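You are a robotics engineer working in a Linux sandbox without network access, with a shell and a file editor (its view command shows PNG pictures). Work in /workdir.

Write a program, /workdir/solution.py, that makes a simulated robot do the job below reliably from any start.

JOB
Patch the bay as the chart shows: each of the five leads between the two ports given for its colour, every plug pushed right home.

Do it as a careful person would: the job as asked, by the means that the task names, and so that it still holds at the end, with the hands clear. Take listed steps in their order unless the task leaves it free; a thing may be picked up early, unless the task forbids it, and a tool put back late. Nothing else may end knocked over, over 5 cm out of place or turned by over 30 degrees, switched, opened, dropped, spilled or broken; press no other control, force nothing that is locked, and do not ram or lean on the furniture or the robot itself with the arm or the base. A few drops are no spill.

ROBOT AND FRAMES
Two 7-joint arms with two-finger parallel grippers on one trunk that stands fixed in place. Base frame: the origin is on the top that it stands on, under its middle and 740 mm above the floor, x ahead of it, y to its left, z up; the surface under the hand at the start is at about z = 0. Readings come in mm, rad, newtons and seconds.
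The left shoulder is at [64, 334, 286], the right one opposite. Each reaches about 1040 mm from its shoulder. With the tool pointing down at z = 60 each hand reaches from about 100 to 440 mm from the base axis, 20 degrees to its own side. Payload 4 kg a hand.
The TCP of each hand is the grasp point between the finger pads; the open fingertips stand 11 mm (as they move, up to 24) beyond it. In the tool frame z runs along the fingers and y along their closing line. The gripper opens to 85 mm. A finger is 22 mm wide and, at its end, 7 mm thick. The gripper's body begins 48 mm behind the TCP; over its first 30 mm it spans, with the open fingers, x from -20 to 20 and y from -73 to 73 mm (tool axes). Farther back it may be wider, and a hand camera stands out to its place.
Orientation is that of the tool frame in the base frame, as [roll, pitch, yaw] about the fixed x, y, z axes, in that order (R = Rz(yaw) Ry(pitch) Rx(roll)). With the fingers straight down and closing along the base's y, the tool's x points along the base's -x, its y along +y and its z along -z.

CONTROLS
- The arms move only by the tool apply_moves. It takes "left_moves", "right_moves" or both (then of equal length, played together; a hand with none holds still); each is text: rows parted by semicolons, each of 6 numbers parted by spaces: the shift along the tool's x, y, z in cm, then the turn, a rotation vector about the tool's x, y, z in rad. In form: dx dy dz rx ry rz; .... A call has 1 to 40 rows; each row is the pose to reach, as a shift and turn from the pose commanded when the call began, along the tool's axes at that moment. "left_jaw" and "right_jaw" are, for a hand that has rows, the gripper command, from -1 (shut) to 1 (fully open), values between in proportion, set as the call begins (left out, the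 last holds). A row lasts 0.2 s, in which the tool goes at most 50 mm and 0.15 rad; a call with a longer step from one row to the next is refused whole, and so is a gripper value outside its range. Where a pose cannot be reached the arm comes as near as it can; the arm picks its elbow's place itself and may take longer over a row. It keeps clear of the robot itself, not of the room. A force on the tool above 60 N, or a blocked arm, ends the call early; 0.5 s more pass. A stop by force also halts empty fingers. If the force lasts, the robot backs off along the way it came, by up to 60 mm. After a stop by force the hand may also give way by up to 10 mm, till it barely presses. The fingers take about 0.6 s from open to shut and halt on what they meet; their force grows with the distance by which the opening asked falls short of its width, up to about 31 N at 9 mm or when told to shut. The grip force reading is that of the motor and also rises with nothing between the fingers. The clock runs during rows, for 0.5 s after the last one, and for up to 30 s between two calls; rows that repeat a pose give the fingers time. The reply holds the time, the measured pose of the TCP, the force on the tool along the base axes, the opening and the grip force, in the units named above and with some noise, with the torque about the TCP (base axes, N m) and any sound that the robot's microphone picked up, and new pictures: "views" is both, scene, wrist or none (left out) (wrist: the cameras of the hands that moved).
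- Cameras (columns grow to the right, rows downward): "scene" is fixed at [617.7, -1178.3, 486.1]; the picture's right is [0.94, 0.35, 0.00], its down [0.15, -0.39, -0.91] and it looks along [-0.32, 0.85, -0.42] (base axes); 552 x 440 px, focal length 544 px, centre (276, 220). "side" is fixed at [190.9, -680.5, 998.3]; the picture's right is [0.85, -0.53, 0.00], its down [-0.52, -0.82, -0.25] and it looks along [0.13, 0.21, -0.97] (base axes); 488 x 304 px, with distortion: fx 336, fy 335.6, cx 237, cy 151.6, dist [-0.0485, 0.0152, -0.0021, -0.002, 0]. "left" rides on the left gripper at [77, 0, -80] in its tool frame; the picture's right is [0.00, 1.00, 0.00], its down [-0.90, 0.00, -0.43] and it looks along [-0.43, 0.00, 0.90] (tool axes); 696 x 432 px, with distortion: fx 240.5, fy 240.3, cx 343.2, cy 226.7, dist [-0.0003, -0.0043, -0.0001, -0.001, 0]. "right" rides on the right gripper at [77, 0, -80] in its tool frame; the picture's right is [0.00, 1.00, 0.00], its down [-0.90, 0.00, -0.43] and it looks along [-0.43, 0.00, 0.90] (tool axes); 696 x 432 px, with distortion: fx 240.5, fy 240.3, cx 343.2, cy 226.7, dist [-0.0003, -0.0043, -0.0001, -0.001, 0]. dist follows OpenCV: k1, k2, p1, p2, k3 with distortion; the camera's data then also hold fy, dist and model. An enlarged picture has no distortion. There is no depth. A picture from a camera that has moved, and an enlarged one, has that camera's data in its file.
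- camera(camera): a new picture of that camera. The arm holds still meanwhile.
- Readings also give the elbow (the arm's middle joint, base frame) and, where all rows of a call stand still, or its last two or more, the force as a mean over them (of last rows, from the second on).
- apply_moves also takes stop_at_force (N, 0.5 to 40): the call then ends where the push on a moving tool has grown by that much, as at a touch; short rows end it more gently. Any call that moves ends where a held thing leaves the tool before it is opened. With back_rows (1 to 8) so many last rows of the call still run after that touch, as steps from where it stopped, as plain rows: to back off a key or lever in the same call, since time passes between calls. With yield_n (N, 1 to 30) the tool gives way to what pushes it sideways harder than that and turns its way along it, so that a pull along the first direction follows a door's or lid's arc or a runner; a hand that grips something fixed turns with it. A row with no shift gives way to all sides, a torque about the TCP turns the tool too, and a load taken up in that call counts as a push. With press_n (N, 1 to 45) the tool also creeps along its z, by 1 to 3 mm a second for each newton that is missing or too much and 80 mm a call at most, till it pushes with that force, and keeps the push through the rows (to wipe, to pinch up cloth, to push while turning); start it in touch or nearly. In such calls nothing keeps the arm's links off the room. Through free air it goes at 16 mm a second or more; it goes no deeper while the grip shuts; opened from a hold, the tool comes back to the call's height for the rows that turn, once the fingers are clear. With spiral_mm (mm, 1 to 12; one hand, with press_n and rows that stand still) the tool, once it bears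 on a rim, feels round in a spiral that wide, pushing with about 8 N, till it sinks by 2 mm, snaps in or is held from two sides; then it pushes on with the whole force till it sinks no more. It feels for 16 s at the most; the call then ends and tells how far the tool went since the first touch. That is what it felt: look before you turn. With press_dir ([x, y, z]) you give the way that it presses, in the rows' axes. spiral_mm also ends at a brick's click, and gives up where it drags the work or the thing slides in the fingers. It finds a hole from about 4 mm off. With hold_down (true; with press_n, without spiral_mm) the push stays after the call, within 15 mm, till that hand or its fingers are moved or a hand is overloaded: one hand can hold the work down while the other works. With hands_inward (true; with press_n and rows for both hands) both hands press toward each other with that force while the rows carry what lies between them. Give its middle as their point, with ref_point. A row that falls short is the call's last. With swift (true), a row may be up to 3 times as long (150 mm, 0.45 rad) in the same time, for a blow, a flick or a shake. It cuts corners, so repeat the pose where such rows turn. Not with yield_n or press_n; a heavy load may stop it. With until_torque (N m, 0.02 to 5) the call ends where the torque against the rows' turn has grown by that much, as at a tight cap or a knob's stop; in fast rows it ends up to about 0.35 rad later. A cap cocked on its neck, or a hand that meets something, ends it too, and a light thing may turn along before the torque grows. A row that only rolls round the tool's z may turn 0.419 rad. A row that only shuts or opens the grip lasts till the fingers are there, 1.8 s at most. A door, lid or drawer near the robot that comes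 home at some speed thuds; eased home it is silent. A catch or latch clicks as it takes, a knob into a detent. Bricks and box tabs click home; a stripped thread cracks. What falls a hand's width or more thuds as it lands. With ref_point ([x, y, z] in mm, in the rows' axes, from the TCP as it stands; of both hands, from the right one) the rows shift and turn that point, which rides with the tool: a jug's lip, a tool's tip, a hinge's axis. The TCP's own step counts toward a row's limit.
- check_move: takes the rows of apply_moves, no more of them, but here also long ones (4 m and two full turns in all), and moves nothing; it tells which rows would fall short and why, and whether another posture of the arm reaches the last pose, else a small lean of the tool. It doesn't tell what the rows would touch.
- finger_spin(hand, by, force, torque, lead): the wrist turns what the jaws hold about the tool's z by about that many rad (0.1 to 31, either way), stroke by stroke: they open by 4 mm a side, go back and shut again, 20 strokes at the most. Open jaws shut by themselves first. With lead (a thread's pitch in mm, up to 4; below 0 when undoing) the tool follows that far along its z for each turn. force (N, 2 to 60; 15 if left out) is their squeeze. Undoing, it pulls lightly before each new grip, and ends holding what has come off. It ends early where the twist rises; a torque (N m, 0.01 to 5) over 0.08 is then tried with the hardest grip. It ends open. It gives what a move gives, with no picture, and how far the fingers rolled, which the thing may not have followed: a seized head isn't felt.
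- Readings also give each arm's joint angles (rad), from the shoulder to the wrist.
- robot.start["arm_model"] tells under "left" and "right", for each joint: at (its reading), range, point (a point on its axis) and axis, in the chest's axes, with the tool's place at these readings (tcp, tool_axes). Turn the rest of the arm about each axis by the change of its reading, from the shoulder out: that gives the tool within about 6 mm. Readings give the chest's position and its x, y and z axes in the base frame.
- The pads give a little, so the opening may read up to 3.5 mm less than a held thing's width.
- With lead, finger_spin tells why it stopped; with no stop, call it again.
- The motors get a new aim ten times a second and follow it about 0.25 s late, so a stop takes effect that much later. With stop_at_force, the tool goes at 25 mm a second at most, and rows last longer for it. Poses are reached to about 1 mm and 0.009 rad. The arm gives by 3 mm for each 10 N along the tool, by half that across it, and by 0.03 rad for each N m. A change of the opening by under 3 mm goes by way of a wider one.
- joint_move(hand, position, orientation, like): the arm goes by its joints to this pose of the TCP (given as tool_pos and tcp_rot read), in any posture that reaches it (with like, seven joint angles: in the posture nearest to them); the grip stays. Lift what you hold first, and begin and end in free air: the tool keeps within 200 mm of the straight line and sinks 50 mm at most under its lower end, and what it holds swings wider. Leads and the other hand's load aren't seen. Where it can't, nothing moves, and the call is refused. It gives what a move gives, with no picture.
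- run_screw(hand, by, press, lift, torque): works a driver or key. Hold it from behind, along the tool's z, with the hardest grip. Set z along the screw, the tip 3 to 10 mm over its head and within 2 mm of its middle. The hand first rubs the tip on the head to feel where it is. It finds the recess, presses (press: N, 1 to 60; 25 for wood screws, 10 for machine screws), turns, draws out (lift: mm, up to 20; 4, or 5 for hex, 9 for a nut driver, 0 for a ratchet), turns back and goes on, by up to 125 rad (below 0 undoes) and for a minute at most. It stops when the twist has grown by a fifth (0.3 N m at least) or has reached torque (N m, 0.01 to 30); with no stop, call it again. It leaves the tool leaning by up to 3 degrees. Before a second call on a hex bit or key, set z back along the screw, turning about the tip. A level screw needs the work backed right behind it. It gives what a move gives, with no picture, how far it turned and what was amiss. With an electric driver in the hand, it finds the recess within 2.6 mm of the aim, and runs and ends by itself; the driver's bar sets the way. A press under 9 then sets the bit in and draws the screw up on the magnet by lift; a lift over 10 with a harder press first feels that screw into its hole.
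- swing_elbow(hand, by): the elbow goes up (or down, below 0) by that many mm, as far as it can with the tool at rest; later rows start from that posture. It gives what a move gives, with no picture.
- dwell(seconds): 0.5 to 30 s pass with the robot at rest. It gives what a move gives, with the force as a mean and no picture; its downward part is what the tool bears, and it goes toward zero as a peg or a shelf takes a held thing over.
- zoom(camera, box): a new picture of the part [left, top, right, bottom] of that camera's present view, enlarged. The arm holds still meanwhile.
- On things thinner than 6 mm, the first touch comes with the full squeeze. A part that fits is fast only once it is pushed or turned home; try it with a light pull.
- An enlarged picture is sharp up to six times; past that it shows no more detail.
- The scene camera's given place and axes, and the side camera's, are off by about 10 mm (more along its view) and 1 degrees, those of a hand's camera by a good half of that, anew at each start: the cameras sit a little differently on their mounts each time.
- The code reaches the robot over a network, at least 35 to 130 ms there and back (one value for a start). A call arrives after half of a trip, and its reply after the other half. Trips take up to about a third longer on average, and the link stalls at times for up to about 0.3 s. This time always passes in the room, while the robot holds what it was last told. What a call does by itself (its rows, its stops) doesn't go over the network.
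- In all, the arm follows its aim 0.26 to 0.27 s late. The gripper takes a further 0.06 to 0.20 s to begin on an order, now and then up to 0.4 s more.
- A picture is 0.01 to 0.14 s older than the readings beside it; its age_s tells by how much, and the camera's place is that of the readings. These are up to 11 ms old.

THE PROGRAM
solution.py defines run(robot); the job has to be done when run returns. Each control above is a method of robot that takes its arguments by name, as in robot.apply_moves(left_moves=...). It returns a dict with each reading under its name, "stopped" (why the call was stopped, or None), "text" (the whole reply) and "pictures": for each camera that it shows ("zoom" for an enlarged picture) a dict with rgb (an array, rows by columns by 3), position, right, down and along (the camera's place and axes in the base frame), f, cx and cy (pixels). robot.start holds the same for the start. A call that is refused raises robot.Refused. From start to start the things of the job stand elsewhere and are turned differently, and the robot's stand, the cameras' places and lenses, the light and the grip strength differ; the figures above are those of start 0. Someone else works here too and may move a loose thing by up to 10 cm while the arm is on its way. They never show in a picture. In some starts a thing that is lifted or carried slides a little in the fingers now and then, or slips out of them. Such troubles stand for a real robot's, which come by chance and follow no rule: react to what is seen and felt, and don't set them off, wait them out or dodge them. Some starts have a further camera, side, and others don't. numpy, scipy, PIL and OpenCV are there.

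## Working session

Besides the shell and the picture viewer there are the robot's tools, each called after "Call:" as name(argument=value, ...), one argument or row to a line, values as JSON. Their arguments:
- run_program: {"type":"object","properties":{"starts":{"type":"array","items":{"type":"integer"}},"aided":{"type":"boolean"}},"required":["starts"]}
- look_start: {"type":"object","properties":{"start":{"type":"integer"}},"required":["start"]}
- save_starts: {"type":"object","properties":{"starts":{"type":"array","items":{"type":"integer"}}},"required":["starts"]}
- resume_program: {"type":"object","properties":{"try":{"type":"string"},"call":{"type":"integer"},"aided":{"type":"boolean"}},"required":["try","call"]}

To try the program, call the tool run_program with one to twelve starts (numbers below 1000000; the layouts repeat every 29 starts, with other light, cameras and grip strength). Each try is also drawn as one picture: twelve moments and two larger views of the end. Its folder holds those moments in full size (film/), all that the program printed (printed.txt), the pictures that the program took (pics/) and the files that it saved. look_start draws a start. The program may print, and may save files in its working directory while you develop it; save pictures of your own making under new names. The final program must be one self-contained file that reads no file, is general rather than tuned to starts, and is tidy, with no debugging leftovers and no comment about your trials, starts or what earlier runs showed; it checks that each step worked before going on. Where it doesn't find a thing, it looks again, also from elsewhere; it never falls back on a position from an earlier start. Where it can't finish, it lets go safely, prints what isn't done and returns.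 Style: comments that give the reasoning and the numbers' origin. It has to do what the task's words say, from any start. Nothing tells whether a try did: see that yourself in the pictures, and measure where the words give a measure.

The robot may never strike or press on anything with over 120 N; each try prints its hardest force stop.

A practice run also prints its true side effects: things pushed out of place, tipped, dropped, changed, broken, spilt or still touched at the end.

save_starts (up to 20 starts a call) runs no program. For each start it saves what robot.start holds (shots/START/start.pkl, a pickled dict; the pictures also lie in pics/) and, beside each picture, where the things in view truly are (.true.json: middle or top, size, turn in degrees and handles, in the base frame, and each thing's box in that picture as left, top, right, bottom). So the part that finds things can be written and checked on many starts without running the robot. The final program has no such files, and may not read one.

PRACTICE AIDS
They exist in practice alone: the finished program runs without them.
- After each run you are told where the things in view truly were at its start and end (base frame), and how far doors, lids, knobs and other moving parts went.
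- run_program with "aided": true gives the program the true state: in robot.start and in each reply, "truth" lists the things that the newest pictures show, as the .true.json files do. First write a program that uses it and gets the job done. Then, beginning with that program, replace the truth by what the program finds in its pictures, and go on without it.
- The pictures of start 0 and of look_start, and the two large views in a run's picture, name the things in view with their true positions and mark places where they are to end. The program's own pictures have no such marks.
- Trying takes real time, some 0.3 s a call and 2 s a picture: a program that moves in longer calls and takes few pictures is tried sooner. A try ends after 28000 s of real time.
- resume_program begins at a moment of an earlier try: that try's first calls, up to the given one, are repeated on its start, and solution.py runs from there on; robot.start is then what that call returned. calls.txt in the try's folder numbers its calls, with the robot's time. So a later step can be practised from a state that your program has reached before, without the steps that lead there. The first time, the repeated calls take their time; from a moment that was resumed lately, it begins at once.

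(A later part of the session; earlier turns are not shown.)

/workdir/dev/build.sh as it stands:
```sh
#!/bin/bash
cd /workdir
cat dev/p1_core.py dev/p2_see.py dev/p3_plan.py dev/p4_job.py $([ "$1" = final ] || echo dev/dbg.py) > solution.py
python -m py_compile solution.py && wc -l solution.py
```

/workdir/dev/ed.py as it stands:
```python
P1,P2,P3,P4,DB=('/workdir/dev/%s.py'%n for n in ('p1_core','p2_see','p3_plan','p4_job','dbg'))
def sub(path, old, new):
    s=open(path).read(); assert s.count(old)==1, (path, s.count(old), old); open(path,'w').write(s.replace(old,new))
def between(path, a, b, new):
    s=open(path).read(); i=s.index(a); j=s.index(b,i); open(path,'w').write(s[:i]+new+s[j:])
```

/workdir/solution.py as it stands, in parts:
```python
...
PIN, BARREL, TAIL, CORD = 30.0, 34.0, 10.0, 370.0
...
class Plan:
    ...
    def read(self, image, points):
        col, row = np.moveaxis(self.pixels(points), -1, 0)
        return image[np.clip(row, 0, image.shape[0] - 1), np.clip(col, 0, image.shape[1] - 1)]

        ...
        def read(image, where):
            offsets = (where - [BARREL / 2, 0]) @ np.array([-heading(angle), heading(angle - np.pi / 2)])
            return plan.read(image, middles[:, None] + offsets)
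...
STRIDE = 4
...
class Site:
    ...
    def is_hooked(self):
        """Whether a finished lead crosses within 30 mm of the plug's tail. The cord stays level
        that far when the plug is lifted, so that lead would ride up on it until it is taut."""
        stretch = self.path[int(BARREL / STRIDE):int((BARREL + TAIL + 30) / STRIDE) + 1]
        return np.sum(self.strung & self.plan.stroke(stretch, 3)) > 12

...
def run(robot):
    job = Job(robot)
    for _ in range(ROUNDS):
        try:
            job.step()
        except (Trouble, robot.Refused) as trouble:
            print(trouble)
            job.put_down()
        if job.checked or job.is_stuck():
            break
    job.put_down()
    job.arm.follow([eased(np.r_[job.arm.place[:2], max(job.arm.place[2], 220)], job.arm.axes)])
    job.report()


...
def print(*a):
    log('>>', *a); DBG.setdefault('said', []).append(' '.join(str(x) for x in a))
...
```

```bash
cd /workdir; ls runs | tail -12; ls runs/026_start231 | grep -v -E '^[sd][0-9]{3}'; tail -c 600 runs/026_start231/printed.txt; for r in 026_start224 026_start265; do echo == $r; grep -E "^(MAP .* look|CHOOSE|GRIP [^n]|>> |LIFT)|lead_through.*asked" runs/$r/log.txt | grep -v chart | cut -c1-165 | sed -n '17,70p'; done
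```

```text
025_start217
025_start272
026_start218
026_start220
026_start222
026_start224
026_start225
026_start231
026_start236
026_start237
026_start240
026_start265
calls.txt
film
film.png
log.txt
pics
printed.txt
solution.py
done: all ten plugs are home
== 026_start224
>> red plug put into port 8
CHOOSE blue ['blue [137. -54.   7.] hd 3 pitch 0.00 sc 1.46', 'blue [182. -49.   7.] hd 3 pitch 0.00 sc 1.04'] 0
MAP 18 look 
GRIP [139.1 -73.6   6.7] hd 2 tilt 0.08 roll -0.00 gap 22.0 cost 1.5 draw [[139.0, -75.0, 32.0]]
LIFT
MAP 19 look 
MAP 20 look 
GRIP [ 139.7 -166.     7. ] hd -1 tilt 0.08 roll 0.00 gap 13.0 cost 2.9 draw [[139.0, -199.0, 152.0], [179.0, -188.0, 162.0], [166.0, -219.0, 35.0]]
>> moving a blue plug into the open
CHOOSE green ['green [-181.8  -87.2    7. ] hd 9 pitch 0.00 sc 0.88', 'green [-136.8  -74.2    7. ] hd 9 pitch 0.00 sc 1.44'] 0
MAP 22 look 
GRIP [-134.3  -89.5    6.5] hd 10 tilt -0.20 roll -0.00 gap 22.0 cost 3.0 draw [[-135.0, -86.0, 33.0]]
LIFT
MAP 23 look 
MAP 24 look 
GRIP [-171.8 -142.3    7. ] hd 9 tilt -0.39 roll 0.00 gap 13.0 cost 3.0 draw [[-170.0, -151.0, 98.0], [80.0, -123.0, 108.0], [68.0, -135.0, 37.0]]
>> moving a green plug into the open
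CHOOSE green ['green [-134.1  -79.     7. ] hd 45 pitch 0.00 sc 1.45', 'green [100.  -97.9   7. ] hd -45 pitch 0.00 sc 1.45'] 1
MAP 26 look 
GRIP [  83.  -114.9    7.4] hd -46 tilt 0.08 roll -0.00 gap 22.0 cost 1.1 draw [[82.0, -116.0, 32.0]]
LIFT
>> green plug put into port 10
CHOOSE green ['green [-115. -217.    7.] hd 93 pitch 0.00 sc 1.50'] 0
MAP 30 look 
GRIP [ -90.4 -214.8    6.6] hd 93 tilt 0.34 roll 0.00 gap 22.0 cost 1.9 draw [[-83.0, -214.0, 34.0]]
>> green plug put into port 3
CHOOSE yellow ['yellow [257.6 -81.    7. ] hd -2 pitch 0.00 sc 1.46', 'yellow [303.6 -85.    7. ] hd -2 pitch 0.00 sc 1.41'] 0
MAP 34 look 
GRIP [ 257.4 -105.     7.1] hd -5 tilt 0.08 roll 0.00 gap 22.0 cost 1.1 draw [[257.0, -106.0, 32.0]]
LIFT
>> yellow plug put into port 2
CHOOSE yellow ['yellow [  70.  -215.8    7. ] hd -86 pitch 0.00 sc 1.50'] 0
MAP 38 look 
GRIP [  46.6 -218.     6.9] hd -75 tilt 0.08 roll 0.00 gap 28.306701235830474 cost 1.1 draw [[45.0, -218.0, 32.0]]
>> yellow plug put into port 7
CHOOSE blue ['blue [ 206.4 -103.7    7. ] hd -26 pitch 0.00 sc 1.36', 'blue [ 213.6 -112.     7. ] hd -2 pitch 0.00 sc 1.34'] 1
MAP 42 look 
MAP 43 look 
MAP 44 look 
GRIP [ 211.2 -167.9    7. ] hd -1 tilt 0.08 roll -0.00 gap 13.0 cost 1.1 draw [[211.0, -187.0, 96.0], [235.0, -172.0, 106.0], [226.0, -185.0, 35.0]]
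>> moving a blue plug into the open
CHOOSE blue ['blue [ 171.  -115.3    7. ] hd 10 pitch 0.00 sc 1.42', 'blue [ 258.8 -144.8    7. ] hd -44 pitch 0.00 sc 1.47'] 2
MAP 46 look 
GRIP [ 175.2 -137.7    6.8] hd 9 tilt 0.08 roll -0.00 gap 22.0 cost 1.1 draw [[175.0, -139.0, 32.0]]
LIFT
>> blue plug put into port 4
CHOOSE blue ['blue [  88.3 -196.3    7. ] hd -74 pitch 0.00 sc 1.47'] 0
MAP 50 look 
MAP 51 look 
GRIP [  42.2 -209.6    7. ] hd -74 tilt 0.08 roll 0.00 gap 22.0 cost 1.6 draw [[26.0, -214.0, 88.0], [105.0, -223.0, 98.0], [92.0, -228.0, 35.0]]
>> moving a blue plug into the open
CHOOSE blue ['blue [ 142.7 -215.     7. ] hd -80 pitch 0.00 sc 1.46'] 1
MAP 53 look 
GRIP [ 119.2 -218.9    6.7] hd -76 tilt 0.08 roll 0.00 gap 24.83622647320435 cost 1.1 draw [[118.0, -219.0, 32.0]]
== 026_start265
CHOOSE blue ['blue [  95.6 -116.     7. ] hd 1 pitch 0.00 sc 1.50', 'blue [ 139.6 -108.     7. ] hd 1 pitch 0.00 sc 1.10'] 0
MAP 18 look 
GRIP [  95.9 -132.1    7. ] hd 2 tilt 0.08 roll 0.00 gap 22.0 cost 1.7 draw [[96.0, -134.0, 32.0]]
LIFT
MAP 19 look 
MAP 20 look 
GRIP [ 142.8 -163.8    7. ] hd 2 tilt 0.08 roll -0.00 gap 13.0 cost 1.2 draw [[144.0, -183.0, 96.0], [166.0, -178.0, 106.0], [163.0, -194.0, 35.0]]
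>> moving a blue plug into the open
CHOOSE blue ['blue [  94.6 -114.     7. ] hd 1 pitch 0.00 sc 1.50', 'blue [ 173.1 -141.3    7. ] hd -11 pitch 0.00 sc 1.49'] 1
MAP 22 look 
GRIP [  96.  -138.     6.9] hd 2 tilt 0.08 roll -0.00 gap 22.0 cost 1.1 draw [[96.0, -139.0, 32.0]]
LIFT
MAP 23 look 
GRIP [ 169.  -165.1    6.9] hd -12 tilt 0.08 roll 0.00 gap 22.0 cost 1.1 draw [[169.0, -167.0, 32.0]]
LIFT
>> blue plug put into port 9
CHOOSE blue ['blue [-118.9 -253.6    7. ] hd 85 pitch 0.00 sc 1.45'] 0
MAP 27 look 
GRIP [ -93.  -255.6    6.8] hd 88 tilt 0.20 roll 0.00 gap 22.0 cost 1.6 draw [[-89.0, -256.0, 33.0]]
>> blue plug put into port 4
CHOOSE green ['green [-202.  -149.3    7. ] hd 55 pitch 0.00 sc 1.50', 'green [-193.7 -102.5    7. ] hd 67 pitch 0.00 sc 0.86'] 0
MAP 31 look 
MAP 32 look 
MAP 33 look 
GRIP [-127.2 -195.5    7. ] hd 62 tilt 0.34 roll 0.00 gap 13.0 cost 4.0 draw [[-98.0, -211.0, 130.0], [122.0, -211.0, 140.0], [97.0, -221.0, 37.0]]
>> moving a green plug into the open
CHOOSE green ['green [ -94.3 -106.5    7. ] hd 37 pitch 0.00 sc 1.48', 'green [ 143.7 -143.     7. ] hd -35 pitch 0.00 sc 1.46'] 1
MAP 35 look 
MAP 36 look 
MAP 37 look 
GRIP [ 106.9 -213.2    7. ] hd -25 tilt 0.08 roll 0.00 gap 13.0 cost 2.1 draw [[96.0, -236.0, 120.0], [138.0, -265.0, 130.0], [117.0, -278.0, 35.0]]
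>> moving a green plug into the open
CHOOSE green ['green [ -92.9 -107.5    7. ] hd 31 pitch 0.00 sc 1.45', 'green [ 182.5 -230.7    7. ] hd -53 pitch 0.00 sc 1.50'] 2
MAP 39 look 
MAP 40 look 
GRIP [ 165.2 -245.     6.8] hd -54 tilt 0.08 roll 0.00 gap 22.0 cost 1.1 draw [[164.0, -246.0, 32.0]]
LIFT
>> green plug put into port 10
CHOOSE green ['green [-143.  -211.4    7. ] hd 91 pitch 0.00 sc 1.50'] 0
MAP 44 look 
GRIP [-117.4 -210.2    6.7] hd 91 tilt 0.34 roll 0.00 gap 22.0 cost 1.9 draw [[-110.0, -210.0, 34.0]]
>> green plug put into port 3
CHOOSE yellow ['yellow [231.8 -67.1   7. ] hd 7 pitch 0.00 sc 1.47', 'yellow [276.8 -61.1   7. ] hd 7 pitch 0.00 sc 1.41'] 0
MAP 48 look 
GRIP [236.5 -90.4   7. ] hd 9 tilt 0.08 roll 0.00 gap 22.0 cost 1.1 draw [[237.0, -92.0, 32.0]]
LIFT
>> yellow plug put into port 2
CHOOSE yellow ['yellow [  69.  -215.6    7. ] hd -89 pitch 0.00 sc 1.50'] 0
MAP 52 look 
GRIP [  46.4 -216.6    7. ] hd -76 tilt 0.08 roll -0.00 gap 28.181188167184075 cost 1.1 draw [[45.0, -217.0, 32.0]]
>> yellow plug put into port 7
>> done: all ten plugs are home
```

```bash
cd /workdir; python - <<'EOF'
import sys; sys.path.insert(0,'dev')
from ed import *
sub(P3,'''crosses within 30 mm of the plug's tail.''','''crosses within 25 mm of the plug's tail.''')
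sub(P3,'''int((BARREL + TAIL + 30) / STRIDE)''','''int((BARREL + TAIL + 25) / STRIDE)''')
sub(P4,'''        except (Trouble, robot.Refused) as trouble:
''','''        except (Trouble, robot.Refused, ValueError) as trouble:  # the last: a fit had nothing to work on
''')
EOF
dev/build.sh final; awk '{ if (length($0) > 120) print FNR": "length($0) }' solution.py
python - <<'EOF'
import ast,re,tokenize,io
src=open('/workdir/solution.py').read(); tree=ast.parse(src)
words=re.findall(r'[A-Za-z_]\w*',''.join(t.string+' ' for t in tokenize.generate_tokens(io.StringIO(src).readline) if t.type!=tokenize.COMMENT))
names=[n.name for n in ast.walk(tree) if isinstance(n,(ast.FunctionDef,ast.ClassDef))]
names+=[t.id for n in ast.walk(tree) if isinstance(n,ast.Name) and isinstance(n.ctx,ast.Store) for t in [n]]
names+=[n.attr for n in ast.walk(tree) if isinstance(n,ast.Attribute) and isinstance(n.ctx,ast.Store)]
names+=[(a.asname or a.name) for n in ast.walk(tree) if isinstance(n,(ast.Import,ast.ImportFrom)) for a in n.names]
print('used once only:',sorted({n for n in names if words.count(n)<2}))
EOF
grep -n -i -E "trial|earlier|run [0-9]|start [0-9]|debug|pickle|open\(|imwrite|truth|todo" solution.py
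```

```text
1589 solution.py
used once only: []
354:    def parts(trial):
356:        if trial.local(view.place)[1] < 0:
358:                labels |= view.outline(np.array([trial.point(side * x, 0, z) for x in LABEL_X for z in LABEL_Z]))
359:        return dark[view.outline(trial.corners()) & ~labels], dark[labels]
361:    def score(trial):
362:        box, labels = parts(trial)
459:        trial, out = Bay(*numbers[:3]), []
462:            ports = trial.origin + PORT_X[indices, None] * trial.along + PORT_Z * UP
753:    def misses(trial):
754:        plug = moved(trial)
757:        off -= (normals @ across) ** 2 * np.interp(-rim[:, 0], (0, BARREL), trial[5:])
758:        return np.r_[off / np.sqrt(1 + np.abs(off) / (0.15 * reach)), trial / np.r_[freedom, 0.5, 0.5] * 0.5]
```

Call:
run_program(
  starts=[1015,1018,1019,1022,1026,1028,1031,1033,1036,1039,1041,1042],
)

```text
start 1015: the program ran to its end; ended at 803 s after 224 calls; force stops 0; side effects: none; picture: runs/027_start1015/film.png
truly, at the start (base frame, mm): red patch lead middle [213.0, -445.0, 3.0]; red plug middle [284.0, -337.0, 7.0], turned -43.0 degrees; red plug middle [317.0, -369.0, 7.0], turned -43.0 degrees; yellow patch lead middle [478.0, -671.0, 3.0]; yellow plug middle [511.0, -546.0, 7.0], turned -25.0 degrees; yellow plug middle [553.0, -566.0, 7.0], turned -25.0 degrees; green patch lead middle [248.0, -264.0, 3.0]; green plug middle [274.0, -138.0, 7.0], turned -22.0 degrees; green plug middle [317.0, -156.0, 7.0], turned -22.0 degrees; blue patch lead middle [340.0, -579.0, 3.0]; blue plug middle [430.0, -486.0, 7.0], turned -54.0 degrees; blue plug middle [457.0, -523.0, 7.0], turned -54.0 degrees; purple patch lead middle [293.0, -474.0, 3.0]; purple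 plug middle [371.0, -371.0, 7.0], turned -48.0 degrees; purple plug middle [402.0, -405.0, 7.0], turned -48.0 degrees; patch chart middle [600.0, -155.0, 166.0], turned -39.0 degrees
truly, at the end (base frame, mm): red patch lead middle [357.0, -421.0, 22.0]; red plug middle [328.0, -255.0, 40.0], turned -43.0 degrees; red plug middle [522.0, -443.0, 40.0], turned -45.0 degrees; yellow patch lead middle [346.0, -432.0, 20.0]; yellow plug middle [354.0, -281.0, 40.0], turned -44.0 degrees; yellow plug middle [496.0, -418.0, 40.0], turned -44.0 degrees; green patch lead middle [408.0, -472.0, 28.0]; green plug middle [381.0, -307.0, 40.0], turned -44.0 degrees; green plug middle [576.0, -495.0, 40.0], turned -44.0 degrees; blue patch lead middle [398.0, -482.0, 20.0]; blue plug middle [407.0, -332.0, 40.0], turned -44.0 degrees; blue plug middle [549.0, -469.0, 40.0], turned -44.0 degrees; purple patch lead middle [454.0, -535.0, 19.0]; purple plug middle [461.0, -384.0, 40.0], turned -44.0 degrees; purple plug middle [602.0, -521.0, 40.0], turned -44.0 degrees; patch bay middle [521.0, -356.0, 44.0], turned -44.0 degrees
chart: red between ports 1 and 8
chart: yellow between ports 2 and 7
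chart: green between ports 3 and 10
chart: blue between ports 4 and 9
chart: purple between ports 6 and 11
blue plug put into port 4
blue plug put into port 9
red plug put into port 8
red plug put into port 1
yellow plug put into port 2
yellow plug put into port 7
purple plug put into port 11
purple plug put into port 6
green plug put into port 3
green plug put into port 10
done: all ten plugs are home

start 1018: the program ran to its end; ended at 806 s after 226 calls; force stops 0; side effects: none; picture: runs/027_start1018/film.png
truly, at the start (base frame, mm): red patch lead middle [231.0, -455.0, 3.0]; red plug middle [300.0, -346.0, 7.0], turned -43.0 degrees; red plug middle [333.0, -377.0, 7.0], turned -43.0 degrees; yellow patch lead middle [400.0, -641.0, 3.0]; yellow plug middle [500.0, -559.0, 7.0], turned -61.0 degrees; yellow plug middle [522.0, -600.0, 7.0], turned -61.0 degrees; green patch lead middle [161.0, -408.0, 3.0]; green plug middle [196.0, -284.0, 7.0], turned -26.0 degrees; green plug middle [237.0, -304.0, 7.0], turned -26.0 degrees; blue patch lead middle [391.0, -557.0, 3.0]; blue plug middle [463.0, -450.0, 7.0], turned -44.0 degrees; blue plug middle [496.0, -483.0, 7.0], turned -44.0 degrees; purple patch lead middle [298.0, -486.0, 3.0]; purple plug middle [376.0, -384.0, 7.0], turned -48.0 degrees; purple plug middle [407.0, -418.0, 7.0], turned -48.0 degrees; patch chart middle [650.0, -194.0, 166.0], turned -47.0 degrees
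truly, at the end (base frame, mm): red patch lead middle [332.0, -377.0, 21.0]; red plug middle [298.0, -212.0, 40.0], turned -42.0 degrees; red plug middle [498.0, -394.0, 40.0], turned -43.0 degrees; yellow patch lead middle [320.0, -387.0, 20.0]; yellow plug middle [325.0, -237.0, 40.0], turned -42.0 degrees; yellow plug middle [471.0, -369.0, 40.0], turned -43.0 degrees; green patch lead middle [385.0, -428.0, 28.0]; green plug middle [352.0, -262.0, 40.0], turned -42.0 degrees; green plug middle [553.0, -444.0, 40.0], turned -43.0 degrees; blue patch lead middle [374.0, -437.0, 22.0]; blue plug middle [380.0, -287.0, 40.0], turned -42.0 degrees; blue plug middle [525.0, -419.0, 40.0], turned -43.0 degrees; purple patch lead middle [430.0, -487.0, 20.0]; purple plug middle [435.0, -337.0, 40.0], turned -42.0 degrees; purple plug middle [580.0, -469.0, 40.0], turned -43.0 degrees; patch bay middle [494.0, -307.0, 44.0], turned -42.0 degrees
chart: red between ports 1 and 8
chart: yellow between ports 2 and 7
chart: green between ports 3 and 10
chart: blue between ports 4 and 9
chart: purple between ports 6 and 11
purple plug put into port 11
purple plug put into port 6
red plug put into port 8
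red plug put into port 1
yellow plug put into port 2
yellow plug put into port 7
blue plug put into port 4
blue plug put into port 9
green plug put into port 10
green plug put into port 3
done: all ten plugs are home

start 1019: the program ran to its end; ended at 841 s after 238 calls; force stops 0; side effects: none; picture: runs/027_start1019/film.png
truly, at the start (base frame, mm): red patch lead middle [233.0, -425.0, 4.0]; red plug middle [319.0, -330.0, 7.0], turned -51.0 degrees; red plug middle [348.0, -366.0, 7.0], turned -53.0 degrees; yellow patch lead middle [517.0, -662.0, 3.0]; yellow plug middle [571.0, -545.0, 7.0], turned -35.0 degrees; yellow plug middle [608.0, -571.0, 7.0], turned -35.0 degrees; green patch lead middle [165.0, -417.0, 5.0]; green plug middle [208.0, -294.0, 7.0], turned -28.0 degrees; green plug middle [248.0, -319.0, 7.0], turned -30.0 degrees; blue patch lead middle [371.0, -595.0, 3.0]; blue plug middle [437.0, -484.0, 7.0], turned -41.0 degrees; blue plug middle [471.0, -514.0, 7.0], turned -41.0 degrees; purple patch lead middle [303.0, -510.0, 3.0]; purple plug middle [373.0, -401.0, 7.0], turned -43.0 degrees; purple plug middle [407.0, -432.0, 7.0], turned -43.0 degrees; patch chart middle [650.0, -197.0, 166.0], turned -45.0 degrees
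truly, at the end (base frame, mm): red patch lead middle [325.0, -355.0, 20.0]; red plug middle [295.0, -190.0, 40.0], turned -43.0 degrees; red plug middle [491.0, -377.0, 40.0], turned -44.0 degrees; yellow patch lead middle [313.0, -366.0, 20.0]; yellow plug middle [322.0, -216.0, 40.0], turned -43.0 degrees; yellow plug middle [464.0, -352.0, 40.0], turned -44.0 degrees; green patch lead middle [377.0, -406.0, 24.0]; green plug middle [349.0, -241.0, 40.0], turned -43.0 degrees; green plug middle [544.0, -428.0, 40.0], turned -44.0 degrees; blue patch lead middle [370.0, -418.0, 18.0]; blue plug middle [375.0, -267.0, 40.0], turned -44.0 degrees; blue plug middle [518.0, -403.0, 40.0], turned -44.0 degrees; purple patch lead middle [425.0, -472.0, 21.0]; purple plug middle [429.0, -318.0, 40.0], turned -43.0 degrees; purple plug middle [571.0, -454.0, 40.0], turned -44.0 degrees; patch bay middle [489.0, -290.0, 44.0], turned -44.0 degrees
chart: red between ports 1 and 8
chart: yellow between ports 2 and 7
chart: green between ports 3 and 10
chart: blue between ports 4 and 9
chart: purple between ports 6 and 11
purple plug put into port 11
purple plug put into port 6
red plug put into port 8
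red plug put into port 1
moving a blue plug into the open
blue plug put into port 9
blue plug put into port 4
green plug put into port 3
green plug put into port 10
yellow plug put into port 2
yellow plug put into port 7
done: all ten plugs are home

start 1022: the program ran to its end; ended at 837 s after 242 calls; force stops 0; side effects: none; picture: runs/027_start1022/film.png
truly, at the start (base frame, mm): red patch lead middle [240.0, -494.0, 5.0]; red plug middle [284.0, -367.0, 7.0], turned -30.0 degrees; red plug middle [318.0, -399.0, 7.0], turned -23.0 degrees; yellow patch lead middle [417.0, -680.0, 3.0]; yellow plug middle [494.0, -577.0, 7.0], turned -47.0 degrees; yellow plug middle [526.0, -610.0, 7.0], turned -47.0 degrees; green patch lead middle [196.0, -352.0, 3.0]; green plug middle [254.0, -237.0, 7.0], turned -37.0 degrees; green plug middle [291.0, -265.0, 7.0], turned -37.0 degrees; blue patch lead middle [371.0, -549.0, 3.0]; blue plug middle [460.0, -455.0, 7.0], turned -54.0 degrees; blue plug middle [487.0, -493.0, 7.0], turned -54.0 degrees; purple patch lead middle [327.0, -481.0, 4.0]; purple plug middle [404.0, -380.0, 7.0], turned -43.0 degrees; purple plug middle [437.0, -412.0, 7.0], turned -49.0 degrees; patch chart middle [624.0, -159.0, 166.0], turned -44.0 degrees
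truly, at the end (base frame, mm): red patch lead middle [330.0, -361.0, 22.0]; red plug middle [305.0, -195.0, 40.0], turned -45.0 degrees; red plug middle [494.0, -389.0, 40.0], turned -46.0 degrees; yellow patch lead middle [318.0, -371.0, 21.0]; yellow plug middle [331.0, -221.0, 40.0], turned -45.0 degrees; yellow plug middle [469.0, -362.0, 40.0], turned -45.0 degrees; green patch lead middle [380.0, -415.0, 25.0]; green plug middle [357.0, -248.0, 40.0], turned -45.0 degrees; green plug middle [546.0, -441.0, 40.0], turned -46.0 degrees; blue patch lead middle [381.0, -433.0, 21.0]; blue plug middle [383.0, -274.0, 40.0], turned -45.0 degrees; blue plug middle [520.0, -415.0, 40.0], turned -46.0 degrees; purple patch lead middle [415.0, -463.0, 22.0]; purple plug middle [434.0, -327.0, 40.0], turned -46.0 degrees; purple plug middle [572.0, -468.0, 40.0], turned -46.0 degrees; patch bay middle [496.0, -301.0, 44.0], turned -46.0 degrees
chart: red between ports 1 and 8
chart: yellow between ports 2 and 7
chart: green between ports 3 and 10
chart: blue between ports 4 and 9
chart: purple between ports 6 and 11
blue plug put into port 4
blue plug put into port 9
purple plug put into port 11
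purple plug put into port 6
green plug put into port 10
green plug put into port 3
red plug put into port 1
moving a red plug into the open
red plug put into port 8
yellow plug put into port 2
yellow plug put into port 7
done: all ten plugs are home

start 1026: the program ran to its end; ended at 860 s after 230 calls; force stops 0; side effects: none; picture: runs/027_start1026/film.png
truly, at the start (base frame, mm): red patch lead middle [205.0, -431.0, 4.0]; red plug middle [297.0, -339.0, 7.0], turned -52.0 degrees; red plug middle [320.0, -376.0, 7.0], turned -54.0 degrees; yellow patch lead middle [476.0, -678.0, 3.0]; yellow plug middle [521.0, -557.0, 7.0], turned -31.0 degrees; yellow plug middle [560.0, -581.0, 7.0], turned -31.0 degrees; green patch lead middle [178.0, -375.0, 4.0]; green plug middle [210.0, -246.0, 7.0], turned -20.0 degrees; green plug middle [242.0, -269.0, 7.0], turned -19.0 degrees; blue patch lead middle [352.0, -576.0, 3.0]; blue plug middle [437.0, -479.0, 7.0], turned -51.0 degrees; blue plug middle [465.0, -515.0, 7.0], turned -51.0 degrees; purple patch lead middle [304.0, -494.0, 3.0]; purple plug middle [374.0, -385.0, 7.0], turned -43.0 degrees; purple plug middle [407.0, -416.0, 7.0], turned -43.0 degrees; patch chart middle [614.0, -169.0, 166.0], turned -45.0 degrees
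truly, at the end (base frame, mm): red patch lead middle [332.0, -381.0, 23.0]; red plug middle [298.0, -216.0, 40.0], turned -42.0 degrees; red plug middle [498.0, -397.0, 40.0], turned -43.0 degrees; yellow patch lead middle [321.0, -392.0, 21.0]; yellow plug middle [325.0, -240.0, 40.0], turned -42.0 degrees; yellow plug middle [471.0, -372.0, 40.0], turned -42.0 degrees; green patch lead middle [386.0, -432.0, 30.0]; green plug middle [553.0, -447.0, 40.0], turned 137.0 degrees; green plug middle [352.0, -265.0, 40.0], turned 138.0 degrees; blue patch lead middle [377.0, -442.0, 19.0]; blue plug middle [380.0, -290.0, 40.0], turned -42.0 degrees; blue plug middle [526.0, -422.0, 40.0], turned -42.0 degrees; purple patch lead middle [432.0, -491.0, 19.0]; purple plug middle [435.0, -340.0, 40.0], turned -42.0 degrees; purple plug middle [581.0, -472.0, 40.0], turned -42.0 degrees; patch bay middle [494.0, -310.0, 44.0], turned -42.0 degrees
chart: red between ports 1 and 8
chart: yellow between ports 2 and 7
chart: green between ports 3 and 10
chart: blue between ports 4 and 9
chart: purple between ports 6 and 11
blue plug put into port 4
blue plug put into port 9
purple plug put into port 11
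purple plug put into port 6
red plug put into port 8
red plug put into port 1
yellow plug put into port 2
yellow plug put into port 7
moving a green plug into the open
green plug put into port 10
green plug put into port 3
done: all ten plugs are home

start 1028: the program ran to its end; ended at 924 s after 282 calls; force stops 0; side effects: none; picture: runs/027_start1028/film.png
truly, at the start (base frame, mm): red patch lead middle [217.0, -473.0, 3.0]; red plug middle [298.0, -372.0, 7.0], turned -49.0 degrees; red plug middle [328.0, -407.0, 7.0], turned -49.0 degrees; yellow patch lead middle [515.0, -704.0, 3.0]; yellow plug middle [531.0, -576.0, 7.0], turned -18.0 degrees; yellow plug middle [575.0, -590.0, 7.0], turned -18.0 degrees; green patch lead middle [173.0, -408.0, 3.0]; green plug middle [214.0, -286.0, 7.0], turned -29.0 degrees; green plug middle [254.0, -308.0, 7.0], turned -29.0 degrees; blue patch lead middle [438.0, -635.0, 3.0]; blue plug middle [454.0, -507.0, 7.0], turned -17.0 degrees; blue plug middle [498.0, -520.0, 7.0], turned -17.0 degrees; purple patch lead middle [306.0, -512.0, 3.0]; purple plug middle [386.0, -410.0, 7.0], turned -48.0 degrees; purple plug middle [416.0, -445.0, 7.0], turned -48.0 degrees; patch bay middle [529.0, -345.0, 44.0], turned -49.0 degrees
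truly, at the end (base frame, mm): red patch lead middle [360.0, -392.0, 22.0]; red plug middle [346.0, -226.0, 40.0], turned -49.0 degrees; red plug middle [522.0, -431.0, 40.0], turned -50.0 degrees; yellow patch lead middle [347.0, -403.0, 21.0]; yellow plug middle [370.0, -254.0, 40.0], turned -49.0 degrees; yellow plug middle [498.0, -403.0, 40.0], turned -50.0 degrees; green patch lead middle [406.0, -451.0, 29.0]; green plug middle [394.0, -282.0, 40.0], turned -49.0 degrees; green plug middle [571.0, -487.0, 40.0], turned -50.0 degrees; blue patch lead middle [395.0, -458.0, 22.0]; blue plug middle [418.0, -310.0, 40.0], turned -49.0 degrees; blue plug middle [547.0, -459.0, 40.0], turned -50.0 degrees; purple patch lead middle [447.0, -519.0, 26.0]; purple plug middle [467.0, -366.0, 40.0], turned -49.0 degrees; purple plug middle [595.0, -515.0, 40.0], turned -49.0 degrees; patch bay middle [530.0, -344.0, 44.0], turned -49.0 degrees
chart: red between ports 1 and 8
chart: yellow between ports 2 and 7
chart: green between ports 3 and 10
chart: blue between ports 4 and 9
chart: purple between ports 6 and 11
purple plug put into port 11
purple plug put into port 6
red plug put into port 8
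red plug put into port 1
yellow plug put into port 2
yellow plug put into port 7
the lead could not be taken all the way
the lead could not be taken all the way
the lead could not be taken all the way
the lead could not be taken all the way
blue plug put into port 4
blue plug put into port 9
green plug put into port 10
green plug put into port 3
done: all ten plugs are home

start 1031: the program ran to its end; ended at 815 s after 246 calls; force stops 0; side effects: none; picture: runs/027_start1031/film.png
truly, at the start (base frame, mm): red patch lead middle [254.0, -443.0, 3.0]; red plug middle [319.0, -332.0, 7.0], turned -41.0 degrees; red plug middle [354.0, -362.0, 7.0], turned -41.0 degrees; yellow patch lead middle [462.0, -649.0, 3.0]; yellow plug middle [553.0, -558.0, 7.0], turned -55.0 degrees; yellow plug middle [579.0, -596.0, 7.0], turned -55.0 degrees; green patch lead middle [162.0, -402.0, 3.0]; green plug middle [237.0, -297.0, 7.0], turned -46.0 degrees; green plug middle [269.0, -330.0, 7.0], turned -46.0 degrees; blue patch lead middle [337.0, -545.0, 3.0]; blue plug middle [450.0, -482.0, 7.0], turned -66.0 degrees; blue plug middle [464.0, -527.0, 7.0], turned -72.0 degrees; purple patch lead middle [299.0, -502.0, 5.0]; purple plug middle [378.0, -400.0, 7.0], turned -47.0 degrees; purple plug middle [409.0, -434.0, 7.0], turned -47.0 degrees; patch bay middle [475.0, -294.0, 44.0], turned -43.0 degrees
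truly, at the end (base frame, mm): red patch lead middle [313.0, -358.0, 21.0]; red plug middle [281.0, -194.0, 40.0], turned -43.0 degrees; red plug middle [478.0, -379.0, 40.0], turned -44.0 degrees; yellow patch lead middle [300.0, -369.0, 21.0]; yellow plug middle [308.0, -219.0, 40.0], turned -43.0 degrees; yellow plug middle [451.0, -354.0, 40.0], turned -44.0 degrees; green patch lead middle [365.0, -410.0, 26.0]; green plug middle [335.0, -245.0, 40.0], turned -43.0 degrees; green plug middle [532.0, -430.0, 40.0], turned -44.0 degrees; blue patch lead middle [354.0, -420.0, 19.0]; blue plug middle [362.0, -270.0, 40.0], turned -43.0 degrees; blue plug middle [505.0, -405.0, 40.0], turned -44.0 degrees; purple patch lead middle [409.0, -472.0, 20.0]; purple plug middle [416.0, -321.0, 40.0], turned -43.0 degrees; purple plug middle [559.0, -456.0, 40.0], turned -44.0 degrees; patch bay middle [476.0, -292.0, 44.0], turned -43.0 degrees
chart: red between ports 1 and 8
chart: yellow between ports 2 and 7
chart: green between ports 3 and 10
chart: blue between ports 4 and 9
chart: purple between ports 6 and 11
purple plug put into port 11
purple plug put into port 6
red plug put into port 1
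red plug put into port 8
blue plug put into port 4
blue plug put into port 9
green plug put into port 3
green plug put into port 10
yellow plug put into port 2
yellow plug put into port 7
done: all ten plugs are home

start 1033: the program ran to its end; ended at 792 s after 222 calls; force stops 0; side effects: none; picture: runs/027_start1033/film.png
truly, at the start (base frame, mm): red patch lead middle [305.0, -484.0, 4.0]; red plug middle [307.0, -356.0, 7.0], turned -14.0 degrees; red plug middle [354.0, -363.0, 7.0], turned -13.0 degrees; yellow patch lead middle [412.0, -650.0, 3.0]; yellow plug middle [515.0, -573.0, 7.0], turned -63.0 degrees; yellow plug middle [535.0, -614.0, 7.0], turned -63.0 degrees; green patch lead middle [151.0, -424.0, 3.0]; green plug middle [209.0, -310.0, 7.0], turned -37.0 degrees; green plug middle [246.0, -337.0, 7.0], turned -37.0 degrees; blue patch lead middle [385.0, -542.0, 3.0]; blue plug middle [480.0, -455.0, 7.0], turned -58.0 degrees; blue plug middle [504.0, -494.0, 7.0], turned -58.0 degrees; purple patch lead middle [322.0, -495.0, 6.0]; purple plug middle [402.0, -393.0, 7.0], turned -48.0 degrees; purple plug middle [431.0, -429.0, 7.0], turned -46.0 degrees; patch chart middle [613.0, -156.0, 166.0], turned -47.0 degrees
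truly, at the end (base frame, mm): red patch lead middle [316.0, -355.0, 20.0]; red plug middle [292.0, -189.0, 40.0], turned -45.0 degrees; red plug middle [481.0, -383.0, 40.0], turned -46.0 degrees; yellow patch lead middle [305.0, -365.0, 20.0]; yellow plug middle [318.0, -216.0, 40.0], turned -45.0 degrees; yellow plug middle [456.0, -357.0, 40.0], turned -45.0 degrees; green patch lead middle [367.0, -410.0, 25.0]; green plug middle [344.0, -242.0, 40.0], turned -45.0 degrees; green plug middle [533.0, -436.0, 40.0], turned -46.0 degrees; blue patch lead middle [356.0, -419.0, 19.0]; blue plug middle [370.0, -269.0, 40.0], turned -45.0 degrees; blue plug middle [507.0, -410.0, 40.0], turned -46.0 degrees; purple patch lead middle [408.0, -472.0, 20.0]; purple plug middle [421.0, -322.0, 40.0], turned -45.0 degrees; purple plug middle [559.0, -463.0, 40.0], turned -46.0 degrees; patch bay middle [483.0, -296.0, 44.0], turned -46.0 degrees
chart: red between ports 1 and 8
chart: yellow between ports 2 and 7
chart: green between ports 3 and 10
chart: blue between ports 4 and 9
chart: purple between ports 6 and 11
purple plug put into port 11
purple plug put into port 6
red plug put into port 1
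red plug put into port 8
blue plug put into port 4
blue plug put into port 9
green plug put into port 10
green plug put into port 3
yellow plug put into port 2
yellow plug put into port 7
done: all ten plugs are home

start 1036: the program ran to its end; ended at 1186 s after 375 calls; force stops 0; side effects: none; picture: runs/027_start1036/film.png
truly, at the start (base frame, mm): red patch lead middle [218.0, -486.0, 3.0]; red plug middle [289.0, -378.0, 7.0], turned -44.0 degrees; red plug middle [322.0, -410.0, 7.0], turned -44.0 degrees; yellow patch lead middle [460.0, -669.0, 3.0]; yellow plug middle [544.0, -570.0, 7.0], turned -51.0 degrees; yellow plug middle [573.0, -606.0, 7.0], turned -51.0 degrees; green patch lead middle [180.0, -375.0, 3.0]; green plug middle [235.0, -259.0, 7.0], turned -36.0 degrees; green plug middle [272.0, -285.0, 7.0], turned -36.0 degrees; blue patch lead middle [410.0, -572.0, 3.0]; blue plug middle [481.0, -465.0, 7.0], turned -44.0 degrees; blue plug middle [514.0, -496.0, 7.0], turned -44.0 degrees; purple patch lead middle [302.0, -515.0, 3.0]; purple plug middle [377.0, -410.0, 7.0], turned -46.0 degrees; purple plug middle [409.0, -443.0, 7.0], turned -46.0 degrees; patch bay middle [465.0, -286.0, 44.0], turned -45.0 degrees
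truly, at the end (base frame, mm): red patch lead middle [324.0, -348.0, 27.0]; red plug middle [276.0, -177.0, 40.0], turned -45.0 degrees; red plug middle [464.0, -372.0, 40.0], turned -46.0 degrees; yellow patch lead middle [286.0, -353.0, 21.0]; yellow plug middle [301.0, -204.0, 40.0], turned -46.0 degrees; yellow plug middle [438.0, -345.0, 40.0], turned -46.0 degrees; green patch lead middle [355.0, -396.0, 28.0]; green plug middle [516.0, -424.0, 40.0], turned 134.0 degrees; green plug middle [327.0, -230.0, 40.0], turned -44.0 degrees; blue patch lead middle [341.0, -410.0, 28.0]; blue plug middle [490.0, -398.0, 40.0], turned 134.0 degrees; blue plug middle [353.0, -257.0, 40.0], turned 134.0 degrees; purple patch lead middle [391.0, -460.0, 20.0]; purple plug middle [405.0, -310.0, 40.0], turned -46.0 degrees; purple plug middle [541.0, -451.0, 40.0], turned -46.0 degrees; patch bay middle [466.0, -284.0, 44.0], turned -46.0 degrees
chart: red between ports 1 and 8
chart: yellow between ports 2 and 7
chart: green between ports 3 and 10
chart: blue between ports 4 and 9
chart: purple between ports 6 and 11
purple plug put into port 11
purple plug put into port 6
red plug put into port 1
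red plug put into port 8
moving a blue plug into the open
moving a green plug into the open
moving a green plug into the open
green plug put into port 3
moving a green plug into the open
green plug put into port 10
yellow plug put into port 2
yellow plug put into port 7
the fingers came down on something
the fingers came down on something
the fingers came down on something
the fingers came down on something
the fingers came down on something
moving a blue plug into the open
moving a blue plug into the open
blue plug put into port 4
blue plug put into port 9
done: all ten plugs are home

start 1039: the program ran to its end; ended at 885 s after 254 calls; force stops 0; side effects: none; picture: runs/027_start1039/film.png
truly, at the start (base frame, mm): red patch lead middle [219.0, -466.0, 3.0]; red plug middle [278.0, -352.0, 7.0], turned -37.0 degrees; red plug middle [315.0, -379.0, 7.0], turned -37.0 degrees; yellow patch lead middle [420.0, -648.0, 3.0]; yellow plug middle [516.0, -563.0, 7.0], turned -59.0 degrees; yellow plug middle [540.0, -602.0, 7.0], turned -59.0 degrees; green patch lead middle [157.0, -418.0, 3.0]; green plug middle [203.0, -298.0, 7.0], turned -32.0 degrees; green plug middle [243.0, -322.0, 7.0], turned -32.0 degrees; blue patch lead middle [371.0, -553.0, 3.0]; blue plug middle [446.0, -449.0, 7.0], turned -46.0 degrees; blue plug middle [478.0, -482.0, 7.0], turned -46.0 degrees; purple patch lead middle [276.0, -506.0, 3.0]; purple plug middle [346.0, -398.0, 7.0], turned -44.0 degrees; purple plug middle [380.0, -430.0, 7.0], turned -44.0 degrees; patch chart middle [664.0, -211.0, 166.0], turned -49.0 degrees
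truly, at the end (base frame, mm): red patch lead middle [304.0, -348.0, 20.0]; red plug middle [286.0, -181.0, 40.0], turned -47.0 degrees; red plug middle [468.0, -381.0, 40.0], turned -48.0 degrees; yellow patch lead middle [291.0, -357.0, 21.0]; yellow plug middle [311.0, -208.0, 40.0], turned -47.0 degrees; yellow plug middle [443.0, -354.0, 40.0], turned -48.0 degrees; green patch lead middle [353.0, -403.0, 26.0]; green plug middle [336.0, -236.0, 40.0], turned -47.0 degrees; green plug middle [517.0, -436.0, 40.0], turned -48.0 degrees; blue patch lead middle [341.0, -412.0, 19.0]; blue plug middle [360.0, -263.0, 40.0], turned -48.0 degrees; blue plug middle [493.0, -409.0, 40.0], turned -48.0 degrees; purple patch lead middle [392.0, -468.0, 20.0]; purple plug middle [410.0, -318.0, 40.0], turned -47.0 degrees; purple plug middle [542.0, -463.0, 40.0], turned -48.0 degrees; patch bay middle [473.0, -294.0, 44.0], turned -48.0 degrees
chart: red between ports 1 and 8
chart: yellow between ports 2 and 7
chart: green between ports 3 and 10
chart: blue between ports 4 and 9
chart: purple between ports 6 and 11
purple plug put into port 11
purple plug put into port 6
red plug put into port 1
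red plug put into port 8
blue plug put into port 4
blue plug put into port 9
green plug put into port 10
green plug put into port 3
yellow plug put into port 2
yellow plug put into port 7
done: all ten plugs are home

start 1041: the program ran to its end; ended at 799 s after 228 calls; force stops 0; side effects: none; picture: runs/027_start1041/film.png
truly, at the start (base frame, mm): red patch lead middle [207.0, -443.0, 3.0]; red plug middle [302.0, -356.0, 7.0], turned -58.0 degrees; red plug middle [326.0, -395.0, 7.0], turned -58.0 degrees; yellow patch lead middle [447.0, -649.0, 3.0]; yellow plug middle [539.0, -559.0, 7.0], turned -56.0 degrees; yellow plug middle [565.0, -597.0, 7.0], turned -56.0 degrees; green patch lead middle [181.0, -370.0, 3.0]; green plug middle [239.0, -255.0, 7.0], turned -36.0 degrees; green plug middle [276.0, -282.0, 7.0], turned -36.0 degrees; blue patch lead middle [396.0, -568.0, 3.0]; blue plug middle [478.0, -468.0, 7.0], turned -50.0 degrees; blue plug middle [508.0, -503.0, 7.0], turned -50.0 degrees; purple patch lead middle [319.0, -495.0, 3.0]; purple plug middle [409.0, -403.0, 7.0], turned -55.0 degrees; purple plug middle [436.0, -441.0, 7.0], turned -55.0 degrees; patch chart middle [620.0, -163.0, 166.0], turned -44.0 degrees
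truly, at the end (base frame, mm): red patch lead middle [323.0, -350.0, 21.0]; red plug middle [306.0, -183.0, 40.0], turned -47.0 degrees; red plug middle [487.0, -385.0, 40.0], turned -49.0 degrees; yellow patch lead middle [311.0, -360.0, 21.0]; yellow plug middle [331.0, -211.0, 40.0], turned -48.0 degrees; yellow plug middle [462.0, -357.0, 40.0], turned -48.0 degrees; green patch lead middle [371.0, -406.0, 26.0]; green plug middle [356.0, -238.0, 40.0], turned -48.0 degrees; green plug middle [536.0, -440.0, 40.0], turned -49.0 degrees; blue patch lead middle [360.0, -415.0, 19.0]; blue plug middle [380.0, -266.0, 40.0], turned -48.0 degrees; blue plug middle [511.0, -412.0, 40.0], turned -48.0 degrees; purple patch lead middle [410.0, -471.0, 20.0]; purple plug middle [429.0, -321.0, 40.0], turned -48.0 degrees; purple plug middle [561.0, -468.0, 40.0], turned -49.0 degrees; patch bay middle [492.0, -298.0, 44.0], turned -48.0 degrees
chart: red between ports 1 and 8
chart: yellow between ports 2 and 7
chart: green between ports 3 and 10
chart: blue between ports 4 and 9
chart: purple between ports 6 and 11
purple plug put into port 11
purple plug put into port 6
red plug put into port 8
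red plug put into port 1
blue plug put into port 4
blue plug put into port 9
green plug put into port 3
green plug put into port 10
yellow plug put into port 2
yellow plug put into port 7
done: all ten plugs are home

start 1042: the program ran to its end; ended at 782 s after 217 calls; force stops 0; side effects: none; picture: runs/027_start1042/film.png
truly, at the start (base frame, mm): red patch lead middle [238.0, -453.0, 4.0]; red plug middle [336.0, -368.0, 7.0], turned -55.0 degrees; red plug middle [354.0, -402.0, 7.0], turned -57.0 degrees; yellow patch lead middle [490.0, -687.0, 3.0]; yellow plug middle [592.0, -609.0, 7.0], turned -63.0 degrees; yellow plug middle [613.0, -649.0, 7.0], turned -63.0 degrees; green patch lead middle [208.0, -419.0, 4.0]; green plug middle [228.0, -298.0, 7.0], turned -25.0 degrees; green plug middle [286.0, -307.0, 7.0], turned -27.0 degrees; blue patch lead middle [394.0, -576.0, 3.0]; blue plug middle [490.0, -490.0, 7.0], turned -58.0 degrees; blue plug middle [514.0, -529.0, 7.0], turned -58.0 degrees; purple patch lead middle [302.0, -520.0, 3.0]; purple plug middle [395.0, -430.0, 7.0], turned -56.0 degrees; purple plug middle [421.0, -469.0, 7.0], turned -56.0 degrees; patch chart middle [668.0, -203.0, 166.0], turned -43.0 degrees
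truly, at the end (base frame, mm): red patch lead middle [357.0, -389.0, 21.0]; red plug middle [339.0, -222.0, 40.0], turned -48.0 degrees; red plug middle [520.0, -423.0, 40.0], turned -49.0 degrees; yellow patch lead middle [344.0, -399.0, 21.0]; yellow plug middle [364.0, -249.0, 40.0], turned -48.0 degrees; yellow plug middle [496.0, -396.0, 40.0], turned -48.0 degrees; green patch lead middle [405.0, -445.0, 25.0]; green plug middle [389.0, -277.0, 40.0], turned -48.0 degrees; green plug middle [569.0, -478.0, 40.0], turned -49.0 degrees; blue patch lead middle [394.0, -454.0, 19.0]; blue plug middle [413.0, -304.0, 40.0], turned -48.0 degrees; blue plug middle [545.0, -451.0, 40.0], turned -48.0 degrees; purple patch lead middle [444.0, -509.0, 20.0]; purple plug middle [463.0, -360.0, 40.0], turned -48.0 degrees; purple plug middle [594.0, -506.0, 40.0], turned -48.0 degrees; patch bay middle [525.0, -336.0, 44.0], turned -48.0 degrees
chart: red between ports 1 and 8
chart: yellow between ports 2 and 7
chart: green between ports 3 and 10
chart: blue between ports 4 and 9
chart: purple between ports 6 and 11
purple plug put into port 11
purple plug put into port 6
red plug put into port 8
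red plug put into port 1
blue plug put into port 4
blue plug put into port 9
green plug put into port 3
green plug put into port 10
yellow plug put into port 2
yellow plug put into port 7
done: all ten plugs are home
```

```bash
cd /workdir; cmp solution.py runs/027_start1036/solution.py && echo same file; cat > dev/chk.py <<'EOF'
import numpy as np
# bay middle, then plugs in port order 1 2 3 4 6 7 8 9 10 11 (red yellow green blue purple yellow red blue green purple)
D={1015:"521 -356 328 -255 354 -281 381 -307 407 -332 461 -384 496 -418 522 -443 549 -469 576 -495 602 -521",
1018:"494 -307 298 -212 325 -237 352 -262 380 -287 435 -337 471 -369 498 -394 525 -419 553 -444 580 -469",
1019:"489 -290 295 -190 322 -216 349 -241 375 -267 429 -318 464 -352 491 -377 518 -403 544 -428 571 -454",
1022:"496 -301 305 -195 331 -221 357 -248 383 -274 434 -327 469 -362 494 -389 520 -415 546 -441 572 -468",
1026:"494 -310 298 -216 325 -240 352 -265 380 -290 435 -340 471 -372 498 -397 526 -422 553 -447 581 -472",
1028:"530 -344 346 -226 370 -254 394 -282 418 -310 467 -366 498 -403 522 -431 547 -459 571 -487 595 -515",
1031:"476 -292 281 -194 308 -219 335 -245 362 -270 416 -321 451 -354 478 -379 505 -405 532 -430 559 -456",
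1033:"483 -296 292 -189 318 -216 344 -242 370 -269 421 -322 456 -357 481 -383 507 -410 533 -436 559 -463",
1036:"466 -284 276 -177 301 -204 327 -230 353 -257 405 -310 438 -345 464 -372 490 -398 516 -424 541 -451",
1039:"473 -294 286 -181 311 -208 336 -236 360 -263 410 -318 443 -354 468 -381 493 -409 517 -436 542 -463",
1041:"492 -298 306 -183 331 -211 356 -238 380 -266 429 -321 462 -357 487 -385 511 -412 536 -440 561 -468",
1042:"525 -336 339 -222 364 -249 389 -277 413 -304 463 -360 496 -396 520 -423 545 -451 569 -478 594 -506"}
X=np.r_[-209.5+37*np.arange(6),24.5+37*np.arange(6)][[0,1,2,3,5,6,7,8,9,10]]
for s,t in D.items():
    v=np.array(t.split(),float).reshape(-1,2); p=v[1:]-v[0]; a=np.polyfit(X,p,1)[0]; a/=np.linalg.norm(a); n=np.array([-a[1],a[0]])
    print(s,'off its port by at most %.1f mm;'%np.abs(p@a-X).max(),'shoulder before the front %.1f to %.1f mm'%((-p@n-62).min(),(-p@n-62).max()))
EOF
python dev/chk.py; grep -n -i -B1 -A1 "stop" runs/027_start1036/calls.txt | head -5 | cut -c1-250; sed -n '240,262p' runs/027_start1036/calls.txt | cut -c1-170; ls runs/027_start1036/pics | grep png | sed -n '75,110p' | tr '\n' ' '
```

```text
same file
1015 off its port by at most 0.8 mm; shoulder before the front -0.4 to 0.3 mm
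1018 off its port by at most 1.0 mm; shoulder before the front -0.7 to 0.2 mm
1019 off its port by at most 0.6 mm; shoulder before the front -0.7 to 0.1 mm
1022 off its port by at most 0.5 mm; shoulder before the front -0.1 to 0.9 mm
1026 off its port by at most 1.1 mm; shoulder before the front -0.6 to -0.0 mm
1028 off its port by at most 0.8 mm; shoulder before the front 0.1 to 0.9 mm
1031 off its port by at most 0.7 mm; shoulder before the front -0.0 to 0.5 mm
1033 off its port by at most 0.6 mm; shoulder before the front -0.1 to 0.5 mm
1036 off its port by at most 0.7 mm; shoulder before the front -0.4 to 0.7 mm
1039 off its port by at most 1.0 mm; shoulder before the front 0.2 to 0.9 mm
1041 off its port by at most 0.9 mm; shoulder before the front -0.6 to 0.3 mm
1042 off its port by at most 1.0 mm; shoulder before the front -0.3 to 0.3 mm
240 820.8 s apply_moves
241 826.4 s apply_moves
242 828.1 s apply_moves
243 831.5 s apply_moves
244 833.2 s apply_moves
245 836.0 s apply_moves
246 836.5 s zoom
247 837.6 s apply_moves
248 838.1 s zoom
249 838.3 s check_move
250 840.9 s apply_moves
251 844.8 s apply_moves
252 846.1 s apply_moves
253 850.4 s apply_moves
254 852.8 s apply_moves
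255 855.6 s apply_moves
256 856.0 s zoom
257 857.2 s apply_moves
258 857.6 s zoom
259 857.8 s check_move
260 860.5 s apply_moves
261 864.4 s apply_moves
262 865.8 s apply_moves
264_zoom.png 266_zoom.png 274_right.png 275_zoom.png 284_right.png 285_right.png 287_zoom.png 288_right.png 289_zoom.png 295_right.png 296_right.png 297_zoom.png 298_right.png 299_zoom.png 305_right.png 306_right.png 307_zoom.png 309_right.png 310_zoom.png 317_right.png 318_right.png 319_zoom.png 320_right.png 321_zoom.png 327_right.png 328_right.png 329_zoom.png 330_right.png 331_zoom.png 338_right.png 339_right.png 340_right.png 341_zoom.png 342_right.png 343_zoom.png 344_right.png 
```

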